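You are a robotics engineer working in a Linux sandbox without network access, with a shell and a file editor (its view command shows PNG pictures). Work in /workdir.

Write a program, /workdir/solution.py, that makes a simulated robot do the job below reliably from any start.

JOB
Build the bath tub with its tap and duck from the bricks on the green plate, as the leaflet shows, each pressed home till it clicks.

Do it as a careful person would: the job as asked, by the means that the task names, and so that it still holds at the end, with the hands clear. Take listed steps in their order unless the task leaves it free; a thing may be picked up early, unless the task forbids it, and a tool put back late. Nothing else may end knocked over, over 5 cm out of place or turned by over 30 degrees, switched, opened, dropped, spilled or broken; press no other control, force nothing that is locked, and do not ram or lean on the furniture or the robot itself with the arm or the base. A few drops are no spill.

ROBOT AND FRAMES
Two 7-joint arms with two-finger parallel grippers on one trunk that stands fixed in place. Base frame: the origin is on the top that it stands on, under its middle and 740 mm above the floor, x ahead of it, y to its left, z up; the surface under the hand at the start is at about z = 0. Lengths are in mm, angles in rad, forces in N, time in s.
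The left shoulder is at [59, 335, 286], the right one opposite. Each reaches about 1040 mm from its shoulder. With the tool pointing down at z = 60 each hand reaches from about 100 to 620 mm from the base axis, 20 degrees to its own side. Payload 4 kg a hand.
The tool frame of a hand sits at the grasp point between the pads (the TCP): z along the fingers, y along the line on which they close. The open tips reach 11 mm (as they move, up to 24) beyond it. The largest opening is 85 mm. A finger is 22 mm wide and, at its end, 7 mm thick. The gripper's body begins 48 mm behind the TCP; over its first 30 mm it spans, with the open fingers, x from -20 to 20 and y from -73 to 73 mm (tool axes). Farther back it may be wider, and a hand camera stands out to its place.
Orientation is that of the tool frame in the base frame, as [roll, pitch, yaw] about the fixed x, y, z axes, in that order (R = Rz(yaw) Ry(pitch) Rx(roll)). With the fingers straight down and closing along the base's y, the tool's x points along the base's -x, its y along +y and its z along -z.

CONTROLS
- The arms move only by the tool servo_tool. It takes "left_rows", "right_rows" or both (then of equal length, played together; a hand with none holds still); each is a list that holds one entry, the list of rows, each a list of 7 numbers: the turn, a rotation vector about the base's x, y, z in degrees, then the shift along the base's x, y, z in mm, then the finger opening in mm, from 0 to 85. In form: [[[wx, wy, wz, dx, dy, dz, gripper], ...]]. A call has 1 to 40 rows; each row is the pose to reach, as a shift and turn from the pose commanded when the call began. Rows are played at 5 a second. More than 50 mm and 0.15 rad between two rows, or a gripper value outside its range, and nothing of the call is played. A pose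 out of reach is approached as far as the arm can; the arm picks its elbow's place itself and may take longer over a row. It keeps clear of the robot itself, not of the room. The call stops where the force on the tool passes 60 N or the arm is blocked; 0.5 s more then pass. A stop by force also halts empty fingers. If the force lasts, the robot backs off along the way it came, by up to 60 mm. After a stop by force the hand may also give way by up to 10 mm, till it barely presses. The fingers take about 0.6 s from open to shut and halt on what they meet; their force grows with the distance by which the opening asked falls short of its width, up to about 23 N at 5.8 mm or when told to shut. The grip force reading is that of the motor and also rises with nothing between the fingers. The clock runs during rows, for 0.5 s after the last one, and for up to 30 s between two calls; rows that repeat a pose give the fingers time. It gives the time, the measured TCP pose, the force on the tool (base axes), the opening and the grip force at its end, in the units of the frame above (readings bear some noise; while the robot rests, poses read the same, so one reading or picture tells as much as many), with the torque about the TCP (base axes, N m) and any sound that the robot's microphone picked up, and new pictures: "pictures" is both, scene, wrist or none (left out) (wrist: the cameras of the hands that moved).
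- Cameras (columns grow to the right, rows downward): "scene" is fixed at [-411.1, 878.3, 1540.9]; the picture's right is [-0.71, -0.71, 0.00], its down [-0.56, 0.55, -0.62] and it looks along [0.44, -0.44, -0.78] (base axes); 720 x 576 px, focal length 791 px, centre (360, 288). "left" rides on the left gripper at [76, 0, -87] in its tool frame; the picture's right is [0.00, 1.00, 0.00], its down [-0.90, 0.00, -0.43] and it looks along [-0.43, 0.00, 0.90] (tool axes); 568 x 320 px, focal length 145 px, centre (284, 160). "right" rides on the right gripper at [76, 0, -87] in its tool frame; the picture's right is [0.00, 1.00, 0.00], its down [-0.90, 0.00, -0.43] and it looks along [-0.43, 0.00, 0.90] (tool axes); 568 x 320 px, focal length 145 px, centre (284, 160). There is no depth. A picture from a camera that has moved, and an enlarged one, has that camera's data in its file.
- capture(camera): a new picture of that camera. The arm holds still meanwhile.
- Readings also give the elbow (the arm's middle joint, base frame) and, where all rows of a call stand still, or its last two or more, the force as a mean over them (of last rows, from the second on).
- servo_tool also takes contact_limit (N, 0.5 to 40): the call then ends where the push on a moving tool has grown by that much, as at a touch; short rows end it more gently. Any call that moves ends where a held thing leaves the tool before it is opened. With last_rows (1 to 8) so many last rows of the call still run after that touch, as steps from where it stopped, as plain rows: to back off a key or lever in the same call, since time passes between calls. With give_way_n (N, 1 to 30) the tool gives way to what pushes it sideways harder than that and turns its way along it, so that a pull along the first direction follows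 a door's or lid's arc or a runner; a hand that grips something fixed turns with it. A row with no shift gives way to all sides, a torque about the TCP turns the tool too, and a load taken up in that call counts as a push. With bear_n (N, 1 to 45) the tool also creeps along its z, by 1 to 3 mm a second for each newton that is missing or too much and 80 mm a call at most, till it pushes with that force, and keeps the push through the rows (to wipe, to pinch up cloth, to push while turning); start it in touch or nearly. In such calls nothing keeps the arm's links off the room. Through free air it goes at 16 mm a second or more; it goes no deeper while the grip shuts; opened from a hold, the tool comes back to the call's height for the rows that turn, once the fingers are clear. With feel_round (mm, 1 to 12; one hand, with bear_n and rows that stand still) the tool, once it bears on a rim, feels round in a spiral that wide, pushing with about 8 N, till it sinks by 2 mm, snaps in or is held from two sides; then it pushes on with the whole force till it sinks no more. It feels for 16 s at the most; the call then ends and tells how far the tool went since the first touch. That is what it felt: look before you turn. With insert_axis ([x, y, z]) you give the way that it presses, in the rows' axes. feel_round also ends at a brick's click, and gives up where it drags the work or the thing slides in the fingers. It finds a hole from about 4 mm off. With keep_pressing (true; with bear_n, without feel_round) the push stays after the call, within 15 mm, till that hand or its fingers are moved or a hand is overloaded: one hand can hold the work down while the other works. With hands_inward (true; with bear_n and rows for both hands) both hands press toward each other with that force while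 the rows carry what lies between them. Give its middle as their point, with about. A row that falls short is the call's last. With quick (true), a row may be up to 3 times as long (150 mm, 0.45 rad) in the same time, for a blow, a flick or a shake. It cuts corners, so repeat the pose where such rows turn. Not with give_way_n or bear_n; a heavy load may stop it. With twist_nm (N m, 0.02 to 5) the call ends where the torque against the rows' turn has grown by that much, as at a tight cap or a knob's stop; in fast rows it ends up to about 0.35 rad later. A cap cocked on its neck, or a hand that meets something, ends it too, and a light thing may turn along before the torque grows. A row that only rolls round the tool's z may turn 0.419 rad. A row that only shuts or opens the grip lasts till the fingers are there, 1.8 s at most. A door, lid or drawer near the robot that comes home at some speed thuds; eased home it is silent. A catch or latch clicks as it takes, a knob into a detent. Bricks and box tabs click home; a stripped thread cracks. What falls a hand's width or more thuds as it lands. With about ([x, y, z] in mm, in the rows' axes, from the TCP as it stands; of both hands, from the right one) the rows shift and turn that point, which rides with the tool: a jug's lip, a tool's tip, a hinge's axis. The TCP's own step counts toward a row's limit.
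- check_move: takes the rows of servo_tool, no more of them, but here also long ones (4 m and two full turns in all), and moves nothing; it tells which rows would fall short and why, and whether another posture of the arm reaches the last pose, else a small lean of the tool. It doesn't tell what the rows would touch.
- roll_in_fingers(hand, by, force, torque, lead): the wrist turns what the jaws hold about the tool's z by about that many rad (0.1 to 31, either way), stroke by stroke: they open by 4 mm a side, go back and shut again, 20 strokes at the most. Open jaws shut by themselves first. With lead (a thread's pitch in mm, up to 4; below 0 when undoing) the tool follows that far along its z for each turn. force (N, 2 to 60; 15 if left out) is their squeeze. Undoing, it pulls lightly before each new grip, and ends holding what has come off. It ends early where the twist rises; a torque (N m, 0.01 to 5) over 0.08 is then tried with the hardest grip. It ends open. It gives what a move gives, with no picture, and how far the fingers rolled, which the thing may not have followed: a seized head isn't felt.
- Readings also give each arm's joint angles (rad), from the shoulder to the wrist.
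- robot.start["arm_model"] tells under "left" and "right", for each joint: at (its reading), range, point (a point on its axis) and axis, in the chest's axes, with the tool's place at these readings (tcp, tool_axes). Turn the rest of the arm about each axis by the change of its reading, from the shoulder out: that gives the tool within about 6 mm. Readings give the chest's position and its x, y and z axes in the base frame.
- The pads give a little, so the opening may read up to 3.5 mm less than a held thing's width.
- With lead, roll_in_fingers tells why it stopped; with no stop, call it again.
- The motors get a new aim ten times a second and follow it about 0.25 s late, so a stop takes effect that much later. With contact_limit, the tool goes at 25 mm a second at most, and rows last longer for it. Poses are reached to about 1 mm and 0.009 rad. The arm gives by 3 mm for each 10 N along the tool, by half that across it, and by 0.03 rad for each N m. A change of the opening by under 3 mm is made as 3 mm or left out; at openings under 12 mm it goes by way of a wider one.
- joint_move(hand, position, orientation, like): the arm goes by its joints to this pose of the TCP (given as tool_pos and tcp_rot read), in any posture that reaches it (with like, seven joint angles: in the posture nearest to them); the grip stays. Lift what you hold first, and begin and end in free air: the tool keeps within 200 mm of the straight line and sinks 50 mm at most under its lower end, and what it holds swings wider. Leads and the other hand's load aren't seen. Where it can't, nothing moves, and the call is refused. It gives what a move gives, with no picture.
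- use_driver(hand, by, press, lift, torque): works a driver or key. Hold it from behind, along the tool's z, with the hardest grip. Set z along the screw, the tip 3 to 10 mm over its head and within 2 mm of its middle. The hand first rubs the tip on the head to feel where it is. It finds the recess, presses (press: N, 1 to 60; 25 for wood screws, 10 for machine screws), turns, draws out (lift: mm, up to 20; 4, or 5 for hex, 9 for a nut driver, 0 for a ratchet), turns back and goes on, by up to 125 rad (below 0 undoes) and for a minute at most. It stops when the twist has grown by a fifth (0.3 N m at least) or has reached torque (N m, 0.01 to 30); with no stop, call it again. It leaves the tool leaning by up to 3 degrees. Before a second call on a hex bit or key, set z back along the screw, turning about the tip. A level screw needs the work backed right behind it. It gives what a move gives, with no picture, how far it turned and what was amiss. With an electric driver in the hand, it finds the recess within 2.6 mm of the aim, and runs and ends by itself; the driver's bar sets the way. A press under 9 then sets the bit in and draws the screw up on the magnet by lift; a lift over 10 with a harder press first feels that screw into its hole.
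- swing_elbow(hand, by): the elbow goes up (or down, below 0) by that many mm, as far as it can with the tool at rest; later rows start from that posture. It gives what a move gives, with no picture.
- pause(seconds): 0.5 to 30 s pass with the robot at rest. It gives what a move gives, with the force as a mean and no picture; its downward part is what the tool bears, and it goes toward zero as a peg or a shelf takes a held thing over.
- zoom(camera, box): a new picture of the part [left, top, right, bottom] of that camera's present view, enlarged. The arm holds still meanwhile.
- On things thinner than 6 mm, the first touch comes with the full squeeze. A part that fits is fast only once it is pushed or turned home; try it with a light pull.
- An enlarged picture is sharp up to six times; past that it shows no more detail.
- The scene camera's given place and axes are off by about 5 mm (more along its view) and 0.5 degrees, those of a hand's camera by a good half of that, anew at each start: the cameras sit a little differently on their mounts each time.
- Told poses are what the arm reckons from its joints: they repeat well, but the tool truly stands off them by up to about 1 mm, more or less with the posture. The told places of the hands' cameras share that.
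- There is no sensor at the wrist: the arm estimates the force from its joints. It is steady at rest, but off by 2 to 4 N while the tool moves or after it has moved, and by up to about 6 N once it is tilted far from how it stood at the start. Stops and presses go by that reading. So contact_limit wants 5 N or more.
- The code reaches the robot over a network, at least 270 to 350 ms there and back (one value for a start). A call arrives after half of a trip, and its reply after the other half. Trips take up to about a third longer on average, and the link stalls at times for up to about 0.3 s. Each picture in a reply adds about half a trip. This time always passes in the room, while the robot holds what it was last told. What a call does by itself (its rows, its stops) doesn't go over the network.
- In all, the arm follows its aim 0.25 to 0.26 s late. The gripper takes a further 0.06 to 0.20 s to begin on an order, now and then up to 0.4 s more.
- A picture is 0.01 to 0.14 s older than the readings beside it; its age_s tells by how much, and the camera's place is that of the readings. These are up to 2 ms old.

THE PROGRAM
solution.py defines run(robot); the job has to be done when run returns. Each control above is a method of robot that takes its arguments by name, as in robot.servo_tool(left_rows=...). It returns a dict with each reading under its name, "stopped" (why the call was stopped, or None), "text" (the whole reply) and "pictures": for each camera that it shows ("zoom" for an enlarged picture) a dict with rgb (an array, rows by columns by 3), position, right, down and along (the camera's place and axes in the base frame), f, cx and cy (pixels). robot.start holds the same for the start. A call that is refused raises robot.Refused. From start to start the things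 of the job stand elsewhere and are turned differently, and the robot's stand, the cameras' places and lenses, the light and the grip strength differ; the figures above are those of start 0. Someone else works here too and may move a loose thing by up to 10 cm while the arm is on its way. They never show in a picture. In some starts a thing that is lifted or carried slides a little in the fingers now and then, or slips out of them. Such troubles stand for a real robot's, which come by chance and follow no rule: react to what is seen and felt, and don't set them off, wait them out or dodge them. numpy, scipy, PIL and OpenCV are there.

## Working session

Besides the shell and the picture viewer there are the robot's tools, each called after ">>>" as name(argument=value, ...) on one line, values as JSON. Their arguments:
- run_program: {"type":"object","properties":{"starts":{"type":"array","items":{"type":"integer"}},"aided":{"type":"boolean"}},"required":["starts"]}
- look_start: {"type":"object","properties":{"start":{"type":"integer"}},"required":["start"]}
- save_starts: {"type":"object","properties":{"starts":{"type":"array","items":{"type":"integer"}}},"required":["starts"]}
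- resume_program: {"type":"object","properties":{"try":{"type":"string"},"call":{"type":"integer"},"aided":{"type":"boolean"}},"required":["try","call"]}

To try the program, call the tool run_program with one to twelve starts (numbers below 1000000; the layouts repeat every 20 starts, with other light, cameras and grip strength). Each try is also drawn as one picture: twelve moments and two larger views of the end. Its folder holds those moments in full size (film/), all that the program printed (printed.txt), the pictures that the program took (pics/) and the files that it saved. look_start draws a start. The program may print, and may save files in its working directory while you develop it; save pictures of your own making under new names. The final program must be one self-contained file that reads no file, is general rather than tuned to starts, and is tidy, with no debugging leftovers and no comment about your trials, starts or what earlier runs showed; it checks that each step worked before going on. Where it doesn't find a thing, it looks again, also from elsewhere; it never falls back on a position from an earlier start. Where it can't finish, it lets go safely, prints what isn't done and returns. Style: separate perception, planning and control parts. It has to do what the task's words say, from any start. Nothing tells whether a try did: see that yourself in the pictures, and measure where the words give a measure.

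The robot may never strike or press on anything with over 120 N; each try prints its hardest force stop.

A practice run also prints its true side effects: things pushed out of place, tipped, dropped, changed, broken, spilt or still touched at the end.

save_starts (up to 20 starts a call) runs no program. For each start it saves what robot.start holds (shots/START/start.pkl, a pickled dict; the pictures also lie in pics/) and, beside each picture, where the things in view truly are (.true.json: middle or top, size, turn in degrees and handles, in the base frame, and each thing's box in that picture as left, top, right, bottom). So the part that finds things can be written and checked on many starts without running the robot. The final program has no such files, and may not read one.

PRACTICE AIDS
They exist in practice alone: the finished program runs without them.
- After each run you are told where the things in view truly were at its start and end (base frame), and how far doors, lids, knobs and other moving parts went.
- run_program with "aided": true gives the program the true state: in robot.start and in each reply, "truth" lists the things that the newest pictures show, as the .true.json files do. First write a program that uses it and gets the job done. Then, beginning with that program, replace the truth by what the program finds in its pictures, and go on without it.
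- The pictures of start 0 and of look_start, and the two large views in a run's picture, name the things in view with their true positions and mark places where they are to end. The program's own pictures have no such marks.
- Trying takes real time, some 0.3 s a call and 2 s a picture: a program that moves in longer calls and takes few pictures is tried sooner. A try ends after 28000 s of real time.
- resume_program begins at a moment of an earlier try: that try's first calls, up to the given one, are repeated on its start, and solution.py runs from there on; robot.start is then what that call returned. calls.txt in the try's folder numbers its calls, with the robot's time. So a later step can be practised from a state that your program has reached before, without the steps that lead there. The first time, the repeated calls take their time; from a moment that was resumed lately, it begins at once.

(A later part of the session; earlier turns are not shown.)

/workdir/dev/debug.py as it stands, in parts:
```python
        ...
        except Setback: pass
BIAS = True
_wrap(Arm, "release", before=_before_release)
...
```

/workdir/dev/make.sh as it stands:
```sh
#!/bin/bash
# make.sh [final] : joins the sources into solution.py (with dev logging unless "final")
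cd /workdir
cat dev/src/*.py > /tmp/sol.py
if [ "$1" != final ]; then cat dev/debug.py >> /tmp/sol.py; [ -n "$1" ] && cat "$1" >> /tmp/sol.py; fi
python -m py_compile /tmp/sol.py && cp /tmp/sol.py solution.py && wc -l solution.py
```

```bash
cd /workdir; cat dev/src/e_job.py
```

```text
# ======================================================================================
# The job
# ======================================================================================

READY = STUD_H + 1.5          # a held piece is lined up this far above its place
SHY = 1.0                     # and this far away from a neighbour on its own level
GRIP_PUSH, FINGER_PUSH = 24.0, 46.0
MOST_TRIES = 24               # for one piece

# Where the left hand looks at the whole table from, as x, y, z and yaw; the right hand mirrors it.
LOOKOUTS = [(289, 270, 344, 0), (200, 200, 290, 0), (300, 400, 300, 0.9), (330, 190, 290, -0.6)]


def hand_pose(x, y, z, yaw):
    return pose_of((x, y, z), (0, 0, yaw)) @ TOOL_DOWN


def screened(views, screens):
    """The same views with some more things in their way."""
    copies = [copy.copy(view) for view in views]
    for view in copies:
        view.screens = view.screens + screens
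    return copies


def misfit_of(kind, pose, target):
    """How far a piece stands above its place at the most, and how far aside."""
    points = footprint(kind, -4)
    off = apply(inverse(target) @ pose, points) - points
    return off[:, 2].max(), np.linalg.norm(off[:, :2], axis=1).max()


class Job:
    def __init__(self, robot):
        self.arms = [Arm(robot, side) for side in ("left", "right")]
        self.world = World()
        self.world.set_fixed(None, table_grid(), self.shoulders)
        self.uncalibrated = list(self.arms)
        self.clicks_before = 0
        self.unchecked = False        # a piece has been let go on the work and not yet been found home

    @property
    def shoulders(self):
        return [arm.reach.shoulder for arm in self.arms]

    @property
    def clicks(self):
        """Clicks heard since the last piece went home."""
        return sum(arm.clicks for arm in self.arms) - self.clicks_before

    # ---- moving about

    def move(self, arm, goal):
        load = arm.load and apply(arm.load.hold, footprint(arm.load.kind))
        heights = self.world.travel_heights()
        for stop in [*turning_stops(arm, goal, heights), goal]:
            if not arm.follow(route(arm, stop, heights, load)):
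                raise Setback(f"the {arm.side} arm did not get to its goal")

    def park(self, arm):
        side = np.sign(arm.reach.shoulder[1])
        goal = hand_pose(*arm.reach.shoulder[:2] + [190, side * 230], 330, side * 0.85)
        if not within(arm.pose, goal, 20, 0.2):
            self.move(arm, goal)
            arm.untwist()

    def travel(self, arm, goal, opening=None):
        """Takes one hand to a goal, with the other out of its way."""
        for other in self.arms:
            if other is not arm:
                self.park(other)
        if opening is not None:
            arm.asked_opening = opening
        self.move(arm, goal)

    # ---- taking stock

    def go_to_lookouts(self, x, y, z, yaw):
        for arm in sorted(self.arms, key=lambda arm: arm.pose[2, 3]):
            side, arm.asked_opening = np.sign(arm.reach.shoulder[1]), 85.0
            self.move(arm, hand_pose(x, side * y, z, side * yaw))
            arm.untwist()

    def seek_work(self, looks):
        """Finds the work wherever it lies, in the best of some looks from high up. Tells whether it did."""
        world = self.world
        fits = [fit for views in looks if (fit := find_work(views, world.built, AREA_LOW, AREA_HIGH))]
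        if fits:
            pose = max(fits, key=lambda fit: fit.score * math.sqrt(fit.samples)).pose
            world.work = pose if world.work is None else nearest_turn(BASE, pose, world.work)
        return bool(fits)

    def find_plate(self):
        for lookout in LOOKOUTS:
            self.go_to_lookouts(*lookout)
            if any(self.seek_work([arm.look(Arm.FAR_TILES)]) for arm in self.arms):
                return
        raise Setback("the base plate is not to be seen")

    def survey(self):
        """Finds the work, the loose pieces and the fixed things, from as many lookouts as that takes."""
        shots = []
        for lookout in LOOKOUTS:
            self.go_to_lookouts(*lookout)
            shots += [(arm.look_wide(), arm.look(Arm.FAR_TILES)) for arm in self.arms]
            self.read_survey(shots)
            if not self.world.missing:
                return

    def read_survey(self, shots):
        """Takes in pairs of a wide view and its enlarged views."""
        world = self.world
        self.seek_work([views for _, views in shots])
        grounds = [(pose_of((0, 0, BOARD_H / 2)), 900.0), *((ground, 130.0) for ground in world.ledges)]
        found = [(piece, views[0]) for _, views in shots for ground in grounds for piece in self.pieces_in(views, *ground)]
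        covers = [corners_of(piece.kind, piece.pose) for piece, _ in found]
        covers += [corners_of(kind, world.work @ place) for kind, place in work_parts(world.built)]
        board, wood, seen = table_layers([wide for wide, _ in shots], BOARD_H, covers)
        corners = find_board(board, seen, world.work[:3, 3])
        far_edge = corners[:, 0].max() if corners is not None else max(cover[:, 0].max() for cover in covers)
        world.set_fixed(corners, backdrop_heights(wood, seen, far_edge + 12), self.shoulders)
        world.pieces = []
        for piece, view in sorted(found, key=lambda pair: pair[0].score):
            world.note(world.settled(piece, view.pose[:3, 3]))

    def pieces_in(self, views, ground, reach):
        """The loose pieces that some views show whole, on a plane and round its origin."""
        views = screened(views, self.world.work_screens())
        found = identify(views, ground, np.full(2, -reach), np.full(2, reach))
        return [piece for piece in found if shown_whole(views, piece) and not self.world.in_work(piece)]

    def see_work(self, arm, views):
        """Measures the work in a hand's views from nearby. If it is gone, the hand looks for it from higher up."""
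        pose = track_work(views, self.world.built, self.world.work)
        if pose is None:
            arm.rise(90)
            self.seek_work([arm.look(Arm.FAR_TILES)])
            raise Setback("the base plate is not where it was")
        self.world.work = pose

    def calibrate(self, arm):
        """Finds how the camera truly sits on the hand, from three sights of the base plate and a touch on it."""
        world, sights = self.world, []
        middle = world.work[:3, 3]
        bearing = arm.reach.wrist(hand_pose(*middle, 0))[1]
        for roll in (-1.6, 1.6, 0):
            self.travel(arm, hand_pose(*middle[:2], 150, bearing + roll), 85.0)
            views = arm.look()
            if not self.seek_work([views]):
                raise Setback("the base plate is not where it was")
            world.work = fit_work(views, 0, world.work, 1.0).pose
            sights.append((views[0].told, inverse(views[0].pose) @ world.work))
        spots = [hand_pose(*apply(world.work, [x, 0, BASE.height + STUD_H + tip_reach(0)]), bearing) for x in (0, 16, -16, 32, -32)]
        touch = min(spots, key=lambda spot: max(1.0, arm.reach.strain(spot)))
        arm.asked_opening = 0.0
        arm.go(raised(touch, 12), 25)
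        touched = not arm.go(raised(touch, -10), 3, contact_limit=6)
        height = arm.pose[2, 3] - tip_reach(0) - STUD_H - BASE.height
        arm.rise(40)
        mount, plate, misfit = solve_mount(sights, height)
        if not touched or misfit > 2.5 or np.linalg.norm(mount[:3, 3]) > 12:
            raise Setback(f"the sights of the {arm.side} camera do not agree")
        arm.mount, world.work = mount, plate

    def take_stock(self):
        """At the start and after a setback: empties the hands and finds everything anew."""
        world = self.world
        if self.uncalibrated:
            self.find_plate()
        while self.uncalibrated:
            self.calibrate(self.uncalibrated[-1])
            self.uncalibrated.pop()
        for arm in self.arms:
            if arm.load:
                self.set_down(arm)
        self.survey()
        if self.unchecked or any(piece.kind is MODEL[world.built][0] and within(piece.pose, world.target, 15, math.inf)
                                 for piece in world.pieces):
            self.secure(self.look_over(world.target))
        if world.built == 0:
            tap_end = min(place[0, 3] for _, place in MODEL)
            world.work = max((world.work @ turn_z(turn) for turn in BASE.turns),
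                             key=lambda pose: world.margin_on_board(apply(pose, [tap_end, 0, 0])))

    def look_over(self, place):
        """Brings a hand to where its camera looks down on a place of the work, from a new side each time."""
        heights, world = self.world.heights(grow=10, grow_work=10), self.world
        options = []
        for arm, quarter in itertools.product(self.arms, range(4)):
            pose = hand_pose(*place[:2, 3], place[2, 3] + 30 + HOVER, yaw_of(world.work) + quarter * math.pi / 2)
            pose = raised(pose, max(0.0, 15 - clearance(heights, pose, hand_points(46))))
            options.append((arm.reach.strain(pose) + 5 * world.times_tried(pose), arm, pose))
        _, arm, pose = min(options, key=lambda option: option[0])
        world.tried.append(pose)
        self.travel(arm, pose, 46.0)
        return arm

    # ---- taking a piece

    def look_at(self, arm, piece):
        """The pieces that a hand sees from over a known one. That one is also sought where it should lie."""
        views = arm.look()
        fresh = self.pieces_in(views, upright(piece.pose), 150.0)
        if not any(overlapping(other, piece) for other in fresh):
            again = track_piece(views, piece.kind, piece.pose)
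            if again and again.score > 0.5 and not self.world.in_work(again):
                fresh.append(again)
        for other in fresh:
            other.pose = upright(other.pose) if tilt_of(other.pose) < 0.03 else other.pose
        return fresh

    def approach(self):
        """Brings a hand over the next piece, until a look by that hand bears out the plan. Gives the grasp."""
        world, looker, fresh = self.world, None, []
        for _ in range(5):
            grasp = plan_grasp(world, self.arms)
            if grasp is None:
                world.tried.clear()
                raise Setback(f"no {MODEL[world.built][0].name} is to be had")
            world.tried.append(grasp.tool)
            if not within(grasp.arm.pose, grasp.hover, 14, 0.35) or grasp.arm is not looker:
                self.travel(grasp.arm, grasp.hover, max(46.0, grasp.opening))
            if grasp.arm is looker and grasp.piece in fresh:
                return grasp
            looker, fresh = grasp.arm, self.look_at(grasp.arm, grasp.piece)
            world.pieces.remove(grasp.piece)
            for piece in fresh:
                world.note(piece)
            if not any(overlapping(piece, grasp.piece) or piece.kind is grasp.piece.kind for piece in fresh):
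                raise Setback(f"the {grasp.piece.kind.name} is not where it was")
            world.tried.pop()
        raise Setback("the looks at a piece do not agree")

    def pick(self, grasp):
        arm, kind = grasp.arm, grasp.piece.kind
        arm.asked_opening = grasp.opening
        arrived = arm.go(grasp.entry, contact_limit=12) and arm.go(grasp.tool, 5, contact_limit=8)
        if not within(arm.pose, grasp.tool, 2.5, 0.04):
            arm.go(grasp.entry)
            raise Setback(f"the fingers did not get down to the {kind.name}")
        if not arrived:
            arm.rise(1.5)
        arm.grip(0.0)
        self.world.pieces.remove(grasp.piece)
        if not arm.holds(grasp.width):
            arm.grip(grasp.opening)
            arm.go(grasp.entry)
            raise Setback(f"the fingers did not get hold of the {kind.name}")
        arm.load = Load(kind, grasp.hold, grasp.width)
        arm.go(grasp.entry, 8)

    def see_load(self, arm, views):
        """Measures how the piece lies in the hand. Gives its pose."""
        load = arm.load
        piece = track_piece(views, load.kind, arm.pose @ load.hold)
        if piece is None:
            raise Setback(f"the {load.kind.name} is not to be seen in the hand")
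        load.hold = inverse(arm.pose) @ piece.pose
        return piece.pose

    def set_down(self, arm):
        """Puts the held piece on a free spot. One that hangs askew is let go from an upright hand."""
        world, load = self.world, arm.load
        square = pose_of((0, 0, tip_reach(load.width) + 8)) @ TOOL_DOWN
        for hold in (load.hold, square):
            spot = plan_set_down(world, self.arms, arm, load.kind, hold, load.width)
            if spot is not None:
                break
        else:
            world.tried.clear()
            raise Setback(f"there is no free spot for the {load.kind.name}")
        tool = spot @ inverse(hold)
        world.tried.append(tool)
        self.travel(arm, raised(tool, HOVER))
        piece = hold is load.hold and track_piece(arm.look(), load.kind, arm.pose @ hold)
        if piece:
            hold = inverse(arm.pose) @ piece.pose
            tool = spot @ inverse(hold)
        if arm.go(raised(tool, 10), contact_limit=8):
            arm.go(raised(tool, -10), 2, contact_limit=5)
        if piece and arm.pose[2, 3] > tool[2, 3] + 9:
            add_piece(world.fixed, load.kind, arm.pose @ hold, 30)
            arm.rise(HOVER)
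            raise Setback(f"something is in the way of the {load.kind.name}")
        world.tried.pop()
        pose = upright(arm.pose @ hold)
        world.note(Piece(load.kind, raised(pose, heights_at(world.fixed, pose[:3, 3]) - pose[2, 3])))
        arm.release(10)
        arm.rise(HOVER)

    # ---- building it in

    def sight(self, arm):
        """Measures the held piece and the work in the same pictures. Gives how far it is above and aside of its place."""
        views = arm.look()
        pose = self.see_load(arm, views)
        self.see_work(arm, screened(views, [box_of(arm.load.kind, pose, 1.5)]))
        return misfit_of(arm.load.kind, pose, self.world.target)

    def can_build_in(self, arm):
        """Whether the piece still lies in the fingers so that it can be pressed home."""
        tool = inverse(arm.load.hold)
        tips = apply(tool, [0, 0, tip_reach(arm.load.width)])
        return (tilt_of(tool) < 0.2 and abs(tips[0] - bearing_middle(self.world.built)) < 9 and tips[2] > -1
                and placing_strain(self.world, arm, arm.load.hold, self.world.heights()) < math.inf)

    def line_up(self, arm, offset):
        """Brings the held piece to just above its studs, `offset` aside. Tells whether it got there untouched.

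        The arm makes small turns only roughly, so a piece that is nearly square is shifted and not turned.
        """
        world, kind = self.world, arm.load.kind
        for tolerance in np.linspace(0.5, 1.0, 8):
            self.sight(arm)
            if not self.can_build_in(arm):
                break
            pose, goal = arm.pose @ arm.load.hold, world.target @ pose_of((*offset, READY))
            step, turn = goal[:3, 3] - pose[:3, 3], rotvec_of(inverse(goal) @ pose)
            square = np.all(np.abs(turn) < tolerance * np.array([0.02, 0.02, min(0.018, 0.65 / kind.half[0])]))
            if square and np.all(np.abs(step) < tolerance * np.array([1, 1, 1.5])):
                return True
            tool = pose_of(step) @ arm.pose if square else goal @ inverse(arm.load.hold)
            if math.hypot(*step[:2]) > 12:
                self.travel(arm, raised(tool, world.headroom - READY))
            elif not arm.settle(tool):
                break
        return False

    def sits_on_studs(self, arm):
        """Whether the held piece has to be let go where it is and pressed from above. If not, it is left free of the studs.

        Lifting a piece that has caught on its studs would lift the whole work.
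        """
        high, aside = self.sight(arm)
        if high > 3 * STUD_H:
            return False
        if high < STUD_H - 0.8 or (aside < 1.3 and high < READY and not self.can_build_in(arm)):
            return True
        arm.rise(4.5)
        if self.sight(arm)[0] > high + 2:
            return False
        arm.rise(-4.5)
        return True

    def place(self, arm):
        """Presses the held piece onto its studs. Tells whether it sits on them."""
        world, clicks = self.world, self.clicks
        shy = np.array([SHY * free_side(world.built), 0])
        world.tried.append(world.target @ inverse(arm.load.hold))
        self.travel(arm, raised(world.tried[-1], world.headroom))
        for offset in np.array([(0, 0), (0, 0), (0.6, 0), (-0.6, 0), (0, 0.6), (0, -0.6)]):
            if self.line_up(arm, offset + shy):
                goal = apply(world.target, [*(offset + 0.2 * shy), STUD_H + 0.3])
                arm.shift(goal - (arm.pose @ arm.load.hold)[:3, 3])
                arm.press(GRIP_PUSH, lambda sink, push: self.clicks > clicks or sink > READY or (push > 14 and sink < 0.9))
            if self.clicks > clicks or self.sits_on_studs(arm):
                self.unchecked = True
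                arm.release(14)
                arm.rise(HOVER)
                return True
            if not self.can_build_in(arm):
                break
        arm.rise(world.headroom)
        return False

    def push_home(self, arm, spots):
        """Presses on the piece's studs with the shut fingertips, spot by spot until it clicks."""
        kind, target, clicks = MODEL[self.world.built][0], self.world.target, self.clicks
        heading = nearest_turn(BASE, target, arm.pose @ TOOL_DOWN)
        arm.grip(0.0)
        for x in spots:
            above = hand_pose(*apply(target, [x, 0, kind.height + 2 * STUD_H + 2 + tip_reach(0)]), yaw_of(heading))
            if arm.go(above, contact_limit=8):
                arm.press(FINGER_PUSH, lambda sink, push: self.clicks > clicks)
            arm.go(raised(above, 4))
            if self.clicks > clicks:
                return

    def secure(self, arm):
        """Checks that the piece on the work is home, and presses it home if it is not."""
        world = self.world
        kind, lookout, middle = MODEL[world.built][0], arm.pose, bearing_middle(world.built)
        for spots in ([middle], [*map(np.mean, joints_of(world.built)), middle], None):
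            views = arm.look()
            self.see_work(arm, screened(views, [box_of(kind, world.target, 3.0)]))
            piece = track_piece(views, kind, world.target)
            if piece is None or world.in_work(piece):
                self.unchecked = self.clicks > 0
                raise Setback(f"the {kind.name} is not where it was put")
            high, aside = misfit_of(kind, piece.pose, world.target)
            if abs(high) < 1.3 and aside < 1.3 and (self.clicks > 0 or not spots):
                world.pieces = [other for other in world.pieces if not overlapping(other, piece)]
                world.built, world.tried = world.built + 1, []
                self.clicks_before += self.clicks
                self.unchecked = False
                return
            if aside > 1.8 or not spots:
                break
            self.push_home(arm, spots)
            arm.go(lookout)
            arm.grip(46.0)
        world.note(piece)
        self.unchecked = False

    def advance(self):
        """One step: builds in the next piece, or moves a piece to where it can be taken better."""
        grasp = self.approach()
        self.pick(grasp)
        if grasp.direct and self.place(grasp.arm):
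            self.secure(grasp.arm)
        else:
            self.set_down(grasp.arm)

    def build(self):
        """Works through the leaflet. Gives the setback that it could not get past, or None."""
        tries, setback = Counter(), None
        while self.world.built < len(MODEL):
            tries[self.world.built] += 1
            if tries[self.world.built] > MOST_TRIES:
                return setback or Setback("it would not go home")
            try:
                if self.uncalibrated or setback or tries[self.world.built] % 5 == 0:
                    self.take_stock()
                    setback = None
                else:
                    self.advance()
            except Setback as trouble:
                setback = trouble
        return None

    def clear_hands(self):
        for arm in self.arms:
            try:
                if arm.load:
                    self.set_down(arm)
                self.park(arm)
            except Setback as trouble:
                print(f"The {arm.side} hand could not be cleared away: {trouble}.")


def run(robot):
    job = Job(robot)
    setback = job.build()
    job.clear_hands()
    if setback:
        left = ", ".join(kind.name for kind, _ in MODEL[job.world.built:])
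        print(f"Not done ({setback}). Still to be built in: {left}.")
    else:
        print("The bath tub is built.")
```

```bash
cd /workdir; cat dev/src/c_plan.py
```

```text
# ======================================================================================
# Planning
# ======================================================================================

BOARD_H = 6.0
LOOSE_H = 32.0                # nothing that lies loose on the table reaches higher
FINGER_HALF = 11.0
HOVER = 50.0                  # a hand looks at a piece from this far above its grasp
TOOL_DOWN = pose_of(rotvec=(math.pi, 0, 0))


def straight(start, goal, step, turn_step=0.12):
    """Poses on the straight way to `goal`, without the start."""
    distance, angle = gap_between(start, goal)
    count = max(1, math.ceil(max(distance / step, angle / turn_step)))
    shift, turn = goal[:3, 3] - start[:3, 3], rotvec_of(inverse(start) @ goal)
    return [pose_of(shift * k / count) @ start @ pose_of(rotvec=turn * k / count) for k in range(1, count + 1)]


def tip_reach(opening):
    """How far the fingertips stand beyond the TCP. They swing on an arc."""
    return math.sqrt(57 ** 2 - (opening / 2 - 6.3) ** 2) - 32.95


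def hand_boxes(opening):
    """The hand as boxes (low corner, high corner) in the tool frame, from the fingertips back."""
    tip, gap = tip_reach(opening), opening / 2
    finger = [((-FINGER_HALF, gap, tip - 14), (FINGER_HALF, gap + 8, tip)),
              ((-FINGER_HALF, gap, tip - 38), (FINGER_HALF, gap + 12, tip - 14)),
              ((-14, gap + 3, tip - 38), (14, gap + 23, tip - 24)),
              ((-19, gap - 4, -48), (19, gap + 33, tip - 38))]
    boxes = [box for low, high in finger
             for box in ((low, high), ((low[0], -high[1], low[2]), (high[0], -low[1], high[2])))]
    body, wrist = ((-20, -73, -100), (20, 73, -48)), ((-45, -45, -330), (45, 45, -80))
    camera = ((50, -45, -120), (100, 45, -72))
    return np.array([*boxes, body, wrist, camera], float)


def skin(low, high, step):
    """Points on the faces of a box."""
    axes = [np.linspace(a, b, math.ceil((b - a) / step) + 1) for a, b in zip(low, high)]
    points = np.array(list(itertools.product(*axes)))
    return points[np.any((points == low) | (points == high), axis=1)]


@lru_cache(maxsize=None)
def hand_points(opening):
    """Points round the hand, in the tool frame: close on the fingers, with a margin farther back."""
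    boxes = hand_boxes(opening)
    return np.vstack([*(skin(low, high, 4) for low, high in boxes[:4]),
                      *(skin(low - 1, high + 1, 9) for low, high in boxes[4:8]),
                      *(skin(low - 5, high + 5, 18) for low, high in boxes[8:])])


def footprint(kind, margin=0.0):
    """Points all over a piece's underside."""
    half = kind.half + margin
    points = skin([*-half, 0], [*half, 0], 4)
    return points[np.linalg.norm(points, axis=1) <= half[0] + 1] if kind.round else points


def heights_at(heights, points):
    cells = np.clip(np.round(cells_of(points)).astype(int), 0, np.array(heights.shape[::-1]) - 1)
    return heights[cells[..., 1], cells[..., 0]]


def clearance(heights, pose, points):
    """The least height of some points over what is under them."""
    points = apply(pose, points)
    return float((points[:, 2] - heights_at(heights, points)).min())


def add_piece(heights, kind, pose, grow):
    """Raises the heights to a piece's top, which slopes if the piece does."""
    corners = corners_of(kind, pose)
    if kind.round:
        corners = apply(pose, [[kind.half[0] * math.cos(a), kind.half[0] * math.sin(a), z]
                               for a in np.arange(16) * math.pi / 8 for z in (0, kind.height + STUD_H)])
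    rows, cols = region(corners, grow)
    top = np.full(len(rows), corners[:, 2].max())
    if pose[2, 2] > 0.9:
        lid = apply(pose, [0, 0, kind.height + STUD_H])
        top = np.minimum(top, lid[2] - (np.column_stack([cols, rows]) * CELL + AREA_LOW - lid[:2]) @ pose[:2, 2] / pose[2, 2])
    heights[rows, cols] = np.maximum(heights[rows, cols], top)


class World:
    """What is known of the table: the fixed things, the loose pieces, and the work on its base plate."""

    def __init__(self):
        self.board = None
        self.fixed = table_grid()
        self.pieces = []
        self.work = None
        self.built = 0
        self.tried = []           # tool poses that have been tried since the last piece went home

    @property
    def target(self):
        """The pose that the next piece is to get."""
        return self.work @ MODEL[self.built][1]

    @property
    def headroom(self):
        """How far above its place the next piece is clear of all that is built."""
        top = max(place[2, 3] + kind.height for kind, place in work_parts(self.built)) + STUD_H
        return top + 20 - MODEL[self.built][1][2, 3]

    @property
    def ledges(self):
        """The planes on the work on which a fallen piece can lie."""
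        tops = {round(place[2, 3] + kind.height + STUD_H, 1) for kind, place in work_parts(self.built)}
        return [self.work @ pose_of((0, 0, top)) for top in sorted(tops)]

    @property
    def missing(self):
        """The kinds that are still needed but not known to lie anywhere."""
        return Counter(kind for kind, _ in MODEL[self.built:]) - Counter(piece.kind for piece in self.pieces)

    def times_tried(self, tool):
        return sum(within(tool, other, 8, 0.12) for other in self.tried)

    def on_work(self, piece):
        return bool(np.all(np.abs(apply(inverse(self.work), piece.middle)[:2]) < BASE.half))

    def in_work(self, piece):
        """Whether what was seen as a loose piece is a part of the work itself."""
        return any(np.all(np.abs(apply(inverse(self.work @ place), piece.middle) - [0, 0, kind.height / 2])
                          < [*kind.half, kind.height / 2 + 1]) for kind, place in MODEL[:self.built])

    def work_screens(self):
        return [box_of(kind, self.work @ place, 1.0) for kind, place in MODEL[:self.built]]

    def set_fixed(self, board, backdrop, shoulders):
        self.board, self.fixed = board, backdrop.copy()
        if board is not None:
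            fill(self.fixed, board, BOARD_H, grow=1.0)
        for shoulder in shoulders:
            fill(self.fixed, [shoulder], shoulder[2] + 60, grow=52)

    def heights(self, without=None, grow=1.0, grow_work=1.0):
        heights = self.fixed.copy()
        for piece in self.pieces:
            if piece is not without:
                add_piece(heights, piece.kind, piece.pose, grow)
        if self.work is not None:
            for kind, place in work_parts(self.built):
                add_piece(heights, kind, self.work @ place, grow_work)
        return heights

    def travel_heights(self):
        """Heights to pass over, with room for things that may have been moved since they were seen."""
        return np.maximum(self.heights(grow=10, grow_work=35), LOOSE_H)

    def settled(self, piece, eye):
        """A piece seen from afar, slid along the sight line until it rests on the table or the board."""
        if self.on_work(piece):
            return piece
        pose = upright(piece.pose) if tilt_of(piece.pose) < 0.08 else piece.pose
        sink = clearance(np.minimum(self.fixed, BOARD_H), pose, footprint(piece.kind, -4))
        sight = pose[:3, 3] - eye
        return Piece(piece.kind, pose_of(-sink * sight / sight[2]) @ pose if sink < 7 else pose, piece.score)

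    def note(self, piece):
        """Takes in a piece that was seen, in place of any known one that it overlaps."""
        self.pieces = [other for other in self.pieces if not overlapping(piece, other)] + [piece]

    def margin_on_board(self, point):
        if self.board is None:
            return math.inf
        return cv2.pointPolygonTest(self.board.astype(np.float32), (float(point[0]), float(point[1])), True)


def overlapping(a, b):
    """Whether two pieces claim the same room."""
    return any(np.all(np.abs(apply(inverse(first.pose), second.middle) - [0, 0, first.kind.height / 2])
                      < [*first.kind.half + 6, first.kind.height / 2 + 8]) for first, second in ((a, b), (b, a)))


@lru_cache(maxsize=None)
def joints_of(index):
    """For each piece that a piece of the model sits on: the first and last stud column they share, along its x."""
    kind, place = MODEL[index]
    joints = []
    for other, below in work_parts(index):
        shared = [x for x in np.unique(kind.studs[:, 0]) if abs(place[0, 3] + x - below[0, 3]) < other.half[0]]
        if shared and abs(below[2, 3] + other.height - place[2, 3]) < 0.1:
            joints.append((min(shared), max(shared)))
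    return joints


def bearing_middle(index):
    """Where along a piece a push bears evenly on the studs under it."""
    return (np.min(joints_of(index)) + np.max(joints_of(index))) / 2


def free_side(index):
    """The way along x (1 or -1) that leads a piece away from a neighbour on its own level; 0 if it has none."""
    kind, place = MODEL[index]
    for other, beside in MODEL[:index]:
        apart = place[0, 3] - beside[0, 3]
        if abs(apart) < kind.half[0] + other.half[0] + 1 and beside[2, 3] + other.height > place[2, 3] + 0.1:
            return math.copysign(1, apart)
    return 0


class Reach:
    """What an arm can reach, from the robot's model of it."""

    MOST_ROLL = 2.45

    def __init__(self, start, side):
        model = start["arm_model"][side]
        points = np.array(start["chest position"]) + np.array(model["point"]) @ np.array(start["chest axes"])
        self.shoulder = np.array([*points[0][:2], points[1][2]])
        self.other_shoulder = self.shoulder * [1, -1, 1]
        self.hand_length = math.dist(model["tcp"], model["point"][5])
        upper, fore = math.dist(points[1], points[3]), math.dist(points[3], points[5])
        far, near = (math.sqrt(upper ** 2 + fore ** 2 + 2 * upper * fore * math.cos(bend)) for bend in model["range"][3])
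        self.near, self.far = near + 16, far - 16
        self.swing_sense = np.sign(model["axis"][0][2])
        self.roll_sense = -np.sign(np.dot(model["axis"][6], model["tool_axes"][2]))

    def wrist(self, pose):
        """The wrist as seen from the shoulder: radius, bearing and height."""
        x, y, z = pose[:3, 3] - self.hand_length * pose[:3, 2] - self.shoulder
        return np.array([math.hypot(x, y), math.atan2(y, x), z])

    def roll(self, pose):
        """How far the hand's camera is turned from facing away from the shoulder."""
        return wrap(yaw_of(pose) - self.wrist(pose)[1])

    def plain_posture(self, pose):
        """Joint angles near to those with which the arm stands in one upright plane, its hand high and pointing down."""
        return [float(self.swing_sense * self.wrist(pose)[1]), 0.0, 0.0, 1.85, 0.0, 1.4, float(self.roll_sense * self.roll(pose))]

    def strain(self, *poses):
        """A cost for the worst of some tool poses; infinite if one is out of reach."""
        worst = 0.0
        for pose in poses:
            radius, _, height = self.wrist(pose)
            span, roll = math.hypot(radius, height), abs(self.roll(pose))
            beside = math.dist((pose[:3, 3] - self.hand_length * pose[:3, 2])[:2], self.other_shoulder[:2])
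            spare = min(span - self.near, self.far - span, radius - 150, beside - 110)
            if spare < 0 or roll > self.MOST_ROLL:
                return math.inf
            worst = max(worst, 2 * math.exp(-spare / 25) + (roll / 2) ** 4)
        return worst


def route(arm, goal, heights, load=None):
    """Poses that take a hand to `goal`: round its shoulder, and over all that stands between.

    `load` are points on a held piece, in the tool frame. A load is carried low.
    """
    reach, ends = arm.reach, (arm.pose, goal)
    last_joint = reach.roll_sense * arm.joints[6]
    rolls = last_joint + wrap(reach.roll(arm.pose) - last_joint), reach.roll(goal)
    leans = [rotvec_of(turn_z(-yaw_of(pose)) @ pose @ TOOL_DOWN) for pose in ends]
    first, last = (np.array([*reach.wrist(pose), roll, *lean]) for pose, roll, lean in zip(ends, rolls, leans))
    points = hand_points(round(arm.opening))
    if load is not None:
        points = np.vstack([points, load])
    sweep = (gap_between(*ends)[0] + 60 * abs(last[3] - first[3]))
    shares = np.linspace(0, 1, math.ceil(sweep / 8) + 2)
    poses, needs = [], []
    for share in shares:
        radius, bearing, height, roll, *lean = first + share * (last - first)
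        pose = turn_z(bearing + roll) @ pose_of(rotvec=lean) @ TOOL_DOWN
        pose[:3, 3] = reach.shoulder + [radius * math.cos(bearing), radius * math.sin(bearing), height] + reach.hand_length * pose[:3, 2]
        crowded = math.sqrt(max(0.0, reach.near ** 2 - radius ** 2)) - height if radius < reach.near else -math.inf
        spare = min(clearance(heights, pose, points) - 14, -crowded)
        low = min(end[2, 3] for end in ends) if load is not None and 0 < share < 1 else pose[2, 3]
        poses.append(pose)
        needs.append(max(low, pose[2, 3] - spare))
    apart = np.abs(shares[:, None] - shares) * sweep
    levels = (np.array(needs) - 1.2 * np.maximum(apart - 20, 0)).max(axis=1)
    return thinned([arm.pose, *(raised(pose, level - pose[2, 3]) for pose, level in zip(poses, levels)), goal])


def turning_stops(arm, goal, heights):
    """Stops on a hand's way that keep it from turning while it is close to the other arm's shoulder."""
    stops = []
    for end in (arm.pose, goal) if gap_between(arm.pose, goal)[1] > 0.2 else ():
        if math.dist(end[:2, 3], arm.reach.other_shoulder[:2]) < 200:
            way = np.array([330, 0]) - end[:2, 3]
            stop = pose_of((*180 * way / np.linalg.norm(way), 0)) @ end
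            stops.append(raised(stop, max(0.0, 35 - clearance(heights, stop, hand_points(round(arm.opening))))))
    return stops


def thinned(poses, step=32.0, turn_step=0.13):
    """Evenly spaced poses along a path, one to a row. Its first and last legs are kept, with a halt at their corners."""
    rows = straight(poses[0], poses[1], step * 0.6) + [poses[1]] * bool(gap_between(poses[0], poses[1])[0] > 5)
    fine = [pose for a, b in zip(poses[1:-2], poses[2:-1]) for pose in straight(a, b, step / 4, turn_step / 4)]
    for pose, following in zip(fine, fine[1:]):
        distance, angle = gap_between(rows[-1], following)
        if distance > step or angle > turn_step:
            rows.append(pose)
    return rows + [poses[-2]] * (1 + bool(gap_between(poses[-2], poses[-1])[0] > 5)) + straight(poses[-2], poses[-1], step * 0.5)


@dataclass(eq=False)
class Grasp:
    """A way to take a piece."""
    arm: object
    piece: Piece
    tool: np.ndarray      # the tool's pose when the fingers shut
    hold: np.ndarray      # the piece's pose in the tool frame
    width: float
    opening: float
    direct: bool          # the piece can be built in from this hold

    @property
    def hover(self):
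        return raised(self.entry, HOVER - 24)

    @property
    def entry(self):
        """The pose from which the fingers slide down along the piece's sides."""
        return pose_of(24 * self.piece.pose[:3, 2]) @ self.tool


@lru_cache(maxsize=None)
def ways_to_hold(kind, middle, plain):
    """Tool poses in a piece's frame, as (cost, pose, width between the pads).

    Plain ones stand square over the piece near `middle`, as it has to be held to be pressed home.
    """
    tips = [(0, 1.3), (0.4, 2.1), (1.2, 2.9), (2.5, 3.6)] if kind.height < BRICK_H else [(0, 8), (0.6, 11), (2, 13.5)]
    leans = [0] if plain else [0, *(sign * lean for lean in (0.15, 0.3, 0.45, 0.6, 0.75) for sign in (1, -1))]
    ways = []
    for spin in np.arange(16 if kind.round else 4) * (math.pi / 8 if kind.round else math.pi / 2):
        endwise = kind.cols != kind.rows and abs(math.sin(spin)) > 0.5
        width = 2 * kind.half[0 if endwise else 1]
        if endwise and (plain or width > 70):
            continue
        room = 4 if plain or kind.round else kind.half[1 if endwise else 0] - 8
        shifts = sorted({0, room, -room, room / 2, -room / 2})
        for lean, shift, (cost, tip) in itertools.product(leans, shifts, tips):
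            if lean and kind.height == BRICK_H:
                tip = max(2.0, tip - 14 * abs(lean))
            pose = (pose_of((middle if plain else 0, 0, tip + FINGER_HALF * abs(math.sin(lean))), (0, 0, spin))
                    @ pose_of((shift, 0, 0), (0, lean, 0)) @ pose_of((0, 0, tip_reach(width))) @ TOOL_DOWN)
            cost += 4 * abs(lean) + abs(shift) * (0.5 if plain else 0.1) + endwise + 0.8 * abs(math.sin(2 * spin))
            ways.append((cost, pose, width))
    return ways


def placing_strain(world, arm, hold, heights):
    """The cost of building in the next piece from a hold; infinite if it can't be done."""
    tool = world.target @ inverse(hold)
    strain = arm.reach.strain(tool, raised(tool, world.headroom))
    if (strain == math.inf or clearance(heights, tool, hand_points(46)) < 1.5
            or clearance(heights, world.target, footprint(MODEL[world.built][0], -5)) < -STUD_H - 3):
        return math.inf
    return strain + 2 * world.times_tried(tool)


def best_grasp(world, arms, pieces, plain):
    """The best way to take one of some pieces, or None. What has been tried before counts against a way."""
    options = []
    heights = {piece: world.heights(without=piece) for piece in pieces}
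    for piece, arm in itertools.product(pieces, arms):
        for cost, way, width in ways_to_hold(piece.kind, bearing_middle(world.built) if plain else 0.0, plain):
            if plain:
                cost += placing_strain(world, arm, inverse(way), heights[piece])
            for turn in piece.kind.turns if plain else [0]:
                tool = piece.pose @ turn_z(turn) @ way
                total = cost + arm.reach.strain(tool, raised(tool, HOVER)) if cost < math.inf else cost
                if total < math.inf and (tried := world.times_tried(tool)) < 2:
                    distance, angle = gap_between(arm.pose, raised(tool, HOVER))
                    total += 4 * tried + 0.3 * min(distance / 40, 1) + distance / 500 + 0.35 * angle
                    options += [(total + extra, Grasp(arm, piece, tool, inverse(way), width, round(width + gap), plain))
                                for extra, gap in ((0, 14), (0.5, 9), (1.5, 5.5))]
    for _, grasp in sorted(options, key=lambda option: option[0]):
        poses = [(grasp.tool, grasp.opening), (grasp.tool, round(grasp.width) + 3), (grasp.entry, grasp.opening)]
        if all(clearance(heights[grasp.piece], pose, hand_points(opening)) > 0.5 for pose, opening in poses):
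            return grasp
    return None


def plan_grasp(world, arms):
    """A grasp for the next piece. If it can't be built in from where it lies, one to move it, or a neighbour.

    A piece that has fallen onto the work comes first.
    """
    wanted = [piece for piece in world.pieces if piece.kind is MODEL[world.built][0]]
    strays = [piece for piece in world.pieces if world.on_work(piece)]
    neighbours = [other for other in world.pieces if other not in wanted
                  and any(math.dist(other.middle, piece.middle) < other.kind.half[0] + piece.kind.half[0] + 35 for piece in wanted)]
    choices = [([piece for piece in strays if piece in wanted], True), (strays, False),
               (wanted, True), (wanted, False), (neighbours, False)]
    return next(filter(None, (best_grasp(world, arms, pieces, plain) for pieces, plain in choices)), None)


def plan_set_down(world, arms, arm, kind, hold, width):
    """A pose over a free, level spot at which to let a held piece go, if possible one from which it can be built in."""
    heights, here = world.heights(grow=6, grow_work=12), arm.pose @ hold
    wanted, hand = kind is MODEL[world.built][0], hand_points(round(width + 10))
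    stilts = max(0.0, -apply(inverse(hold), hand)[:, 2].min())

    def remoteness(spot):
        spans = [math.dist(spot, other.reach.shoulder[:2]) for other in arms]
        return math.dist(spot, here[:2, 3]) + 5 * sum(max(0, 290 - span, span - 640) for span in spans)

    under, fallback, tried = footprint(kind, 12), None, 0
    for spot in sorted(itertools.product(range(150, 490, 20), range(-440, 460, 20)), key=remoteness):
        level = float(heights_at(heights, spot))
        for turn in sorted(np.arange(-6, 6) * math.pi / 6, key=abs) if level <= BOARD_H and stilts < 15 else ():
            pose = pose_of((*spot, level), (0, 0, yaw_of(here) + turn))
            tool = raised(pose, stilts) @ inverse(hold)
            if (np.any(heights_at(heights, apply(pose, under)) != level) or arm.reach.strain(tool, raised(tool, HOVER)) > 1.5
                    or clearance(heights, raised(tool, 2), hand) < 0 or world.times_tried(tool)):
                continue
            if not wanted or best_grasp(world, arms, [Piece(kind, pose)], True):
                return raised(pose, stilts)
            fallback, tried = raised(pose, stilts) if fallback is None else fallback, tried + 1
            if tried > 60:
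                return fallback
    return fallback
```

```bash
cd /workdir; sed -i 's/^BIAS = True/BIAS = False/' dev/debug.py; dev/make.sh; cat dev/sum.py; cat /tmp/press.py
```

```text
1813 solution.py
import sys,re,glob
for run in sorted(glob.glob(f'/workdir/runs/{sys.argv[1]}_*'),key=lambda r:int(r.split('start')[-1])):
    out=[]; cur=''; inpress=False; last=''
    for l in open(run+'/log.txt'):
        m=re.match(r'\[(\d+) (\d+)s p\d+\] (.*)',l)
        if not m: out.append(l.rstrip()[:150]); continue
        n,t,b=m.groups()
        if b.startswith('====='):
            out.append(cur); cur=f"{b.split()[1]}:"
        elif b.startswith('plan'):
            cur+=b.split()[1][0].upper() if 'None' not in b else '?'
        elif b.startswith('  sight'): cur+='s'
        elif b.startswith('press'): cur+='P' if '24' in b else 'F'
        elif b.startswith('set down'): cur+='D'
        elif b.startswith('SURVEY'): cur+=' V'+('('+re.search(r'missing \[(.*)\]',b).group(1).replace("'",'')+')' if 'missing []' not in b else '')
        elif b.startswith('SETBACK'): cur+=f' <{n}:{b.split(":",1)[1]}>'
        elif b.startswith('MOUNT'): cur+=' m'+b.split('misfit')[1].strip()
        elif b.startswith('END'): cur+=' '+b+f' t{t}'
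        if 'click' in b and b.startswith('  .'):
            f=re.search(r'F\[(.*?)\]',b); cur+='!'*b.count('click')+(f"{float(f.group(1).split()[2]):.0f}" if f else '')
    print(run.split('/')[-1],' '.join(out+[cur]))
import re,glob,numpy as np
pat=re.compile(r'\. ([lr]) \d+r (\[.*?\]) -> (\[.*?\]) yaw\S+ t\S+ F\[(.*?)\] o(\S+)')
out=[]
for f in sorted(glob.glob('/workdir/runs/01[478]_start*/log.txt')):
    L=open(f).read().split('\n')
    for i,l in enumerate(L):
        if ' press ' not in l: continue
        m0=pat.search(L[i-1])
        if not m0: continue
        p0=np.array(eval(m0[3])); F0=np.array(m0[4].split(),float); sh=np.array([59,335 if m0[1]=='l' else -335]); r=p0[:2]-sh; R=np.linalg.norm(r); u=r/R; v=np.array([-u[1],u[0]])*(1 if m0[1]=='l' else -1)
        depth=0; k=0
        for l2 in L[i+1:]:
            m=pat.search(l2)
            if not m: break
            d=eval(m[2])[2]
            p=np.array(eval(m[3]))-p0; F=np.array(m[4].split(),float)-F0
            out.append([k if d<0 else -1,R,float(m[5])>5,depth-d+p[2],p[:2]@u,p[:2]@v,F[:2]@u,F[:2]@v,F[2]])
            if d>0: break
            depth-=d; k+=1
A=np.array(out)
print('R, n, compression, dr, dt, Fr, Ft, Fz')
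for name,sel in (('first grip step',(A[:,0]==0)&(A[:,2]==1)),('grip F>15',(A[:,8]>15)&(A[:,2]==1)),('finger F>25',(A[:,8]>25)&(A[:,2]==0)),('eased',A[:,0]==-1)):
    print(name)
    for lo,hi in ((200,340),(340,400),(400,460),(460,520),(520,700)):
        B=A[sel&(A[:,1]>lo)&(A[:,1]<=hi)]
        if len(B): print('  ',lo,hi,len(B),B[:,3:].mean(0).round(2),B[:,4:8].std(0).round(2))
```

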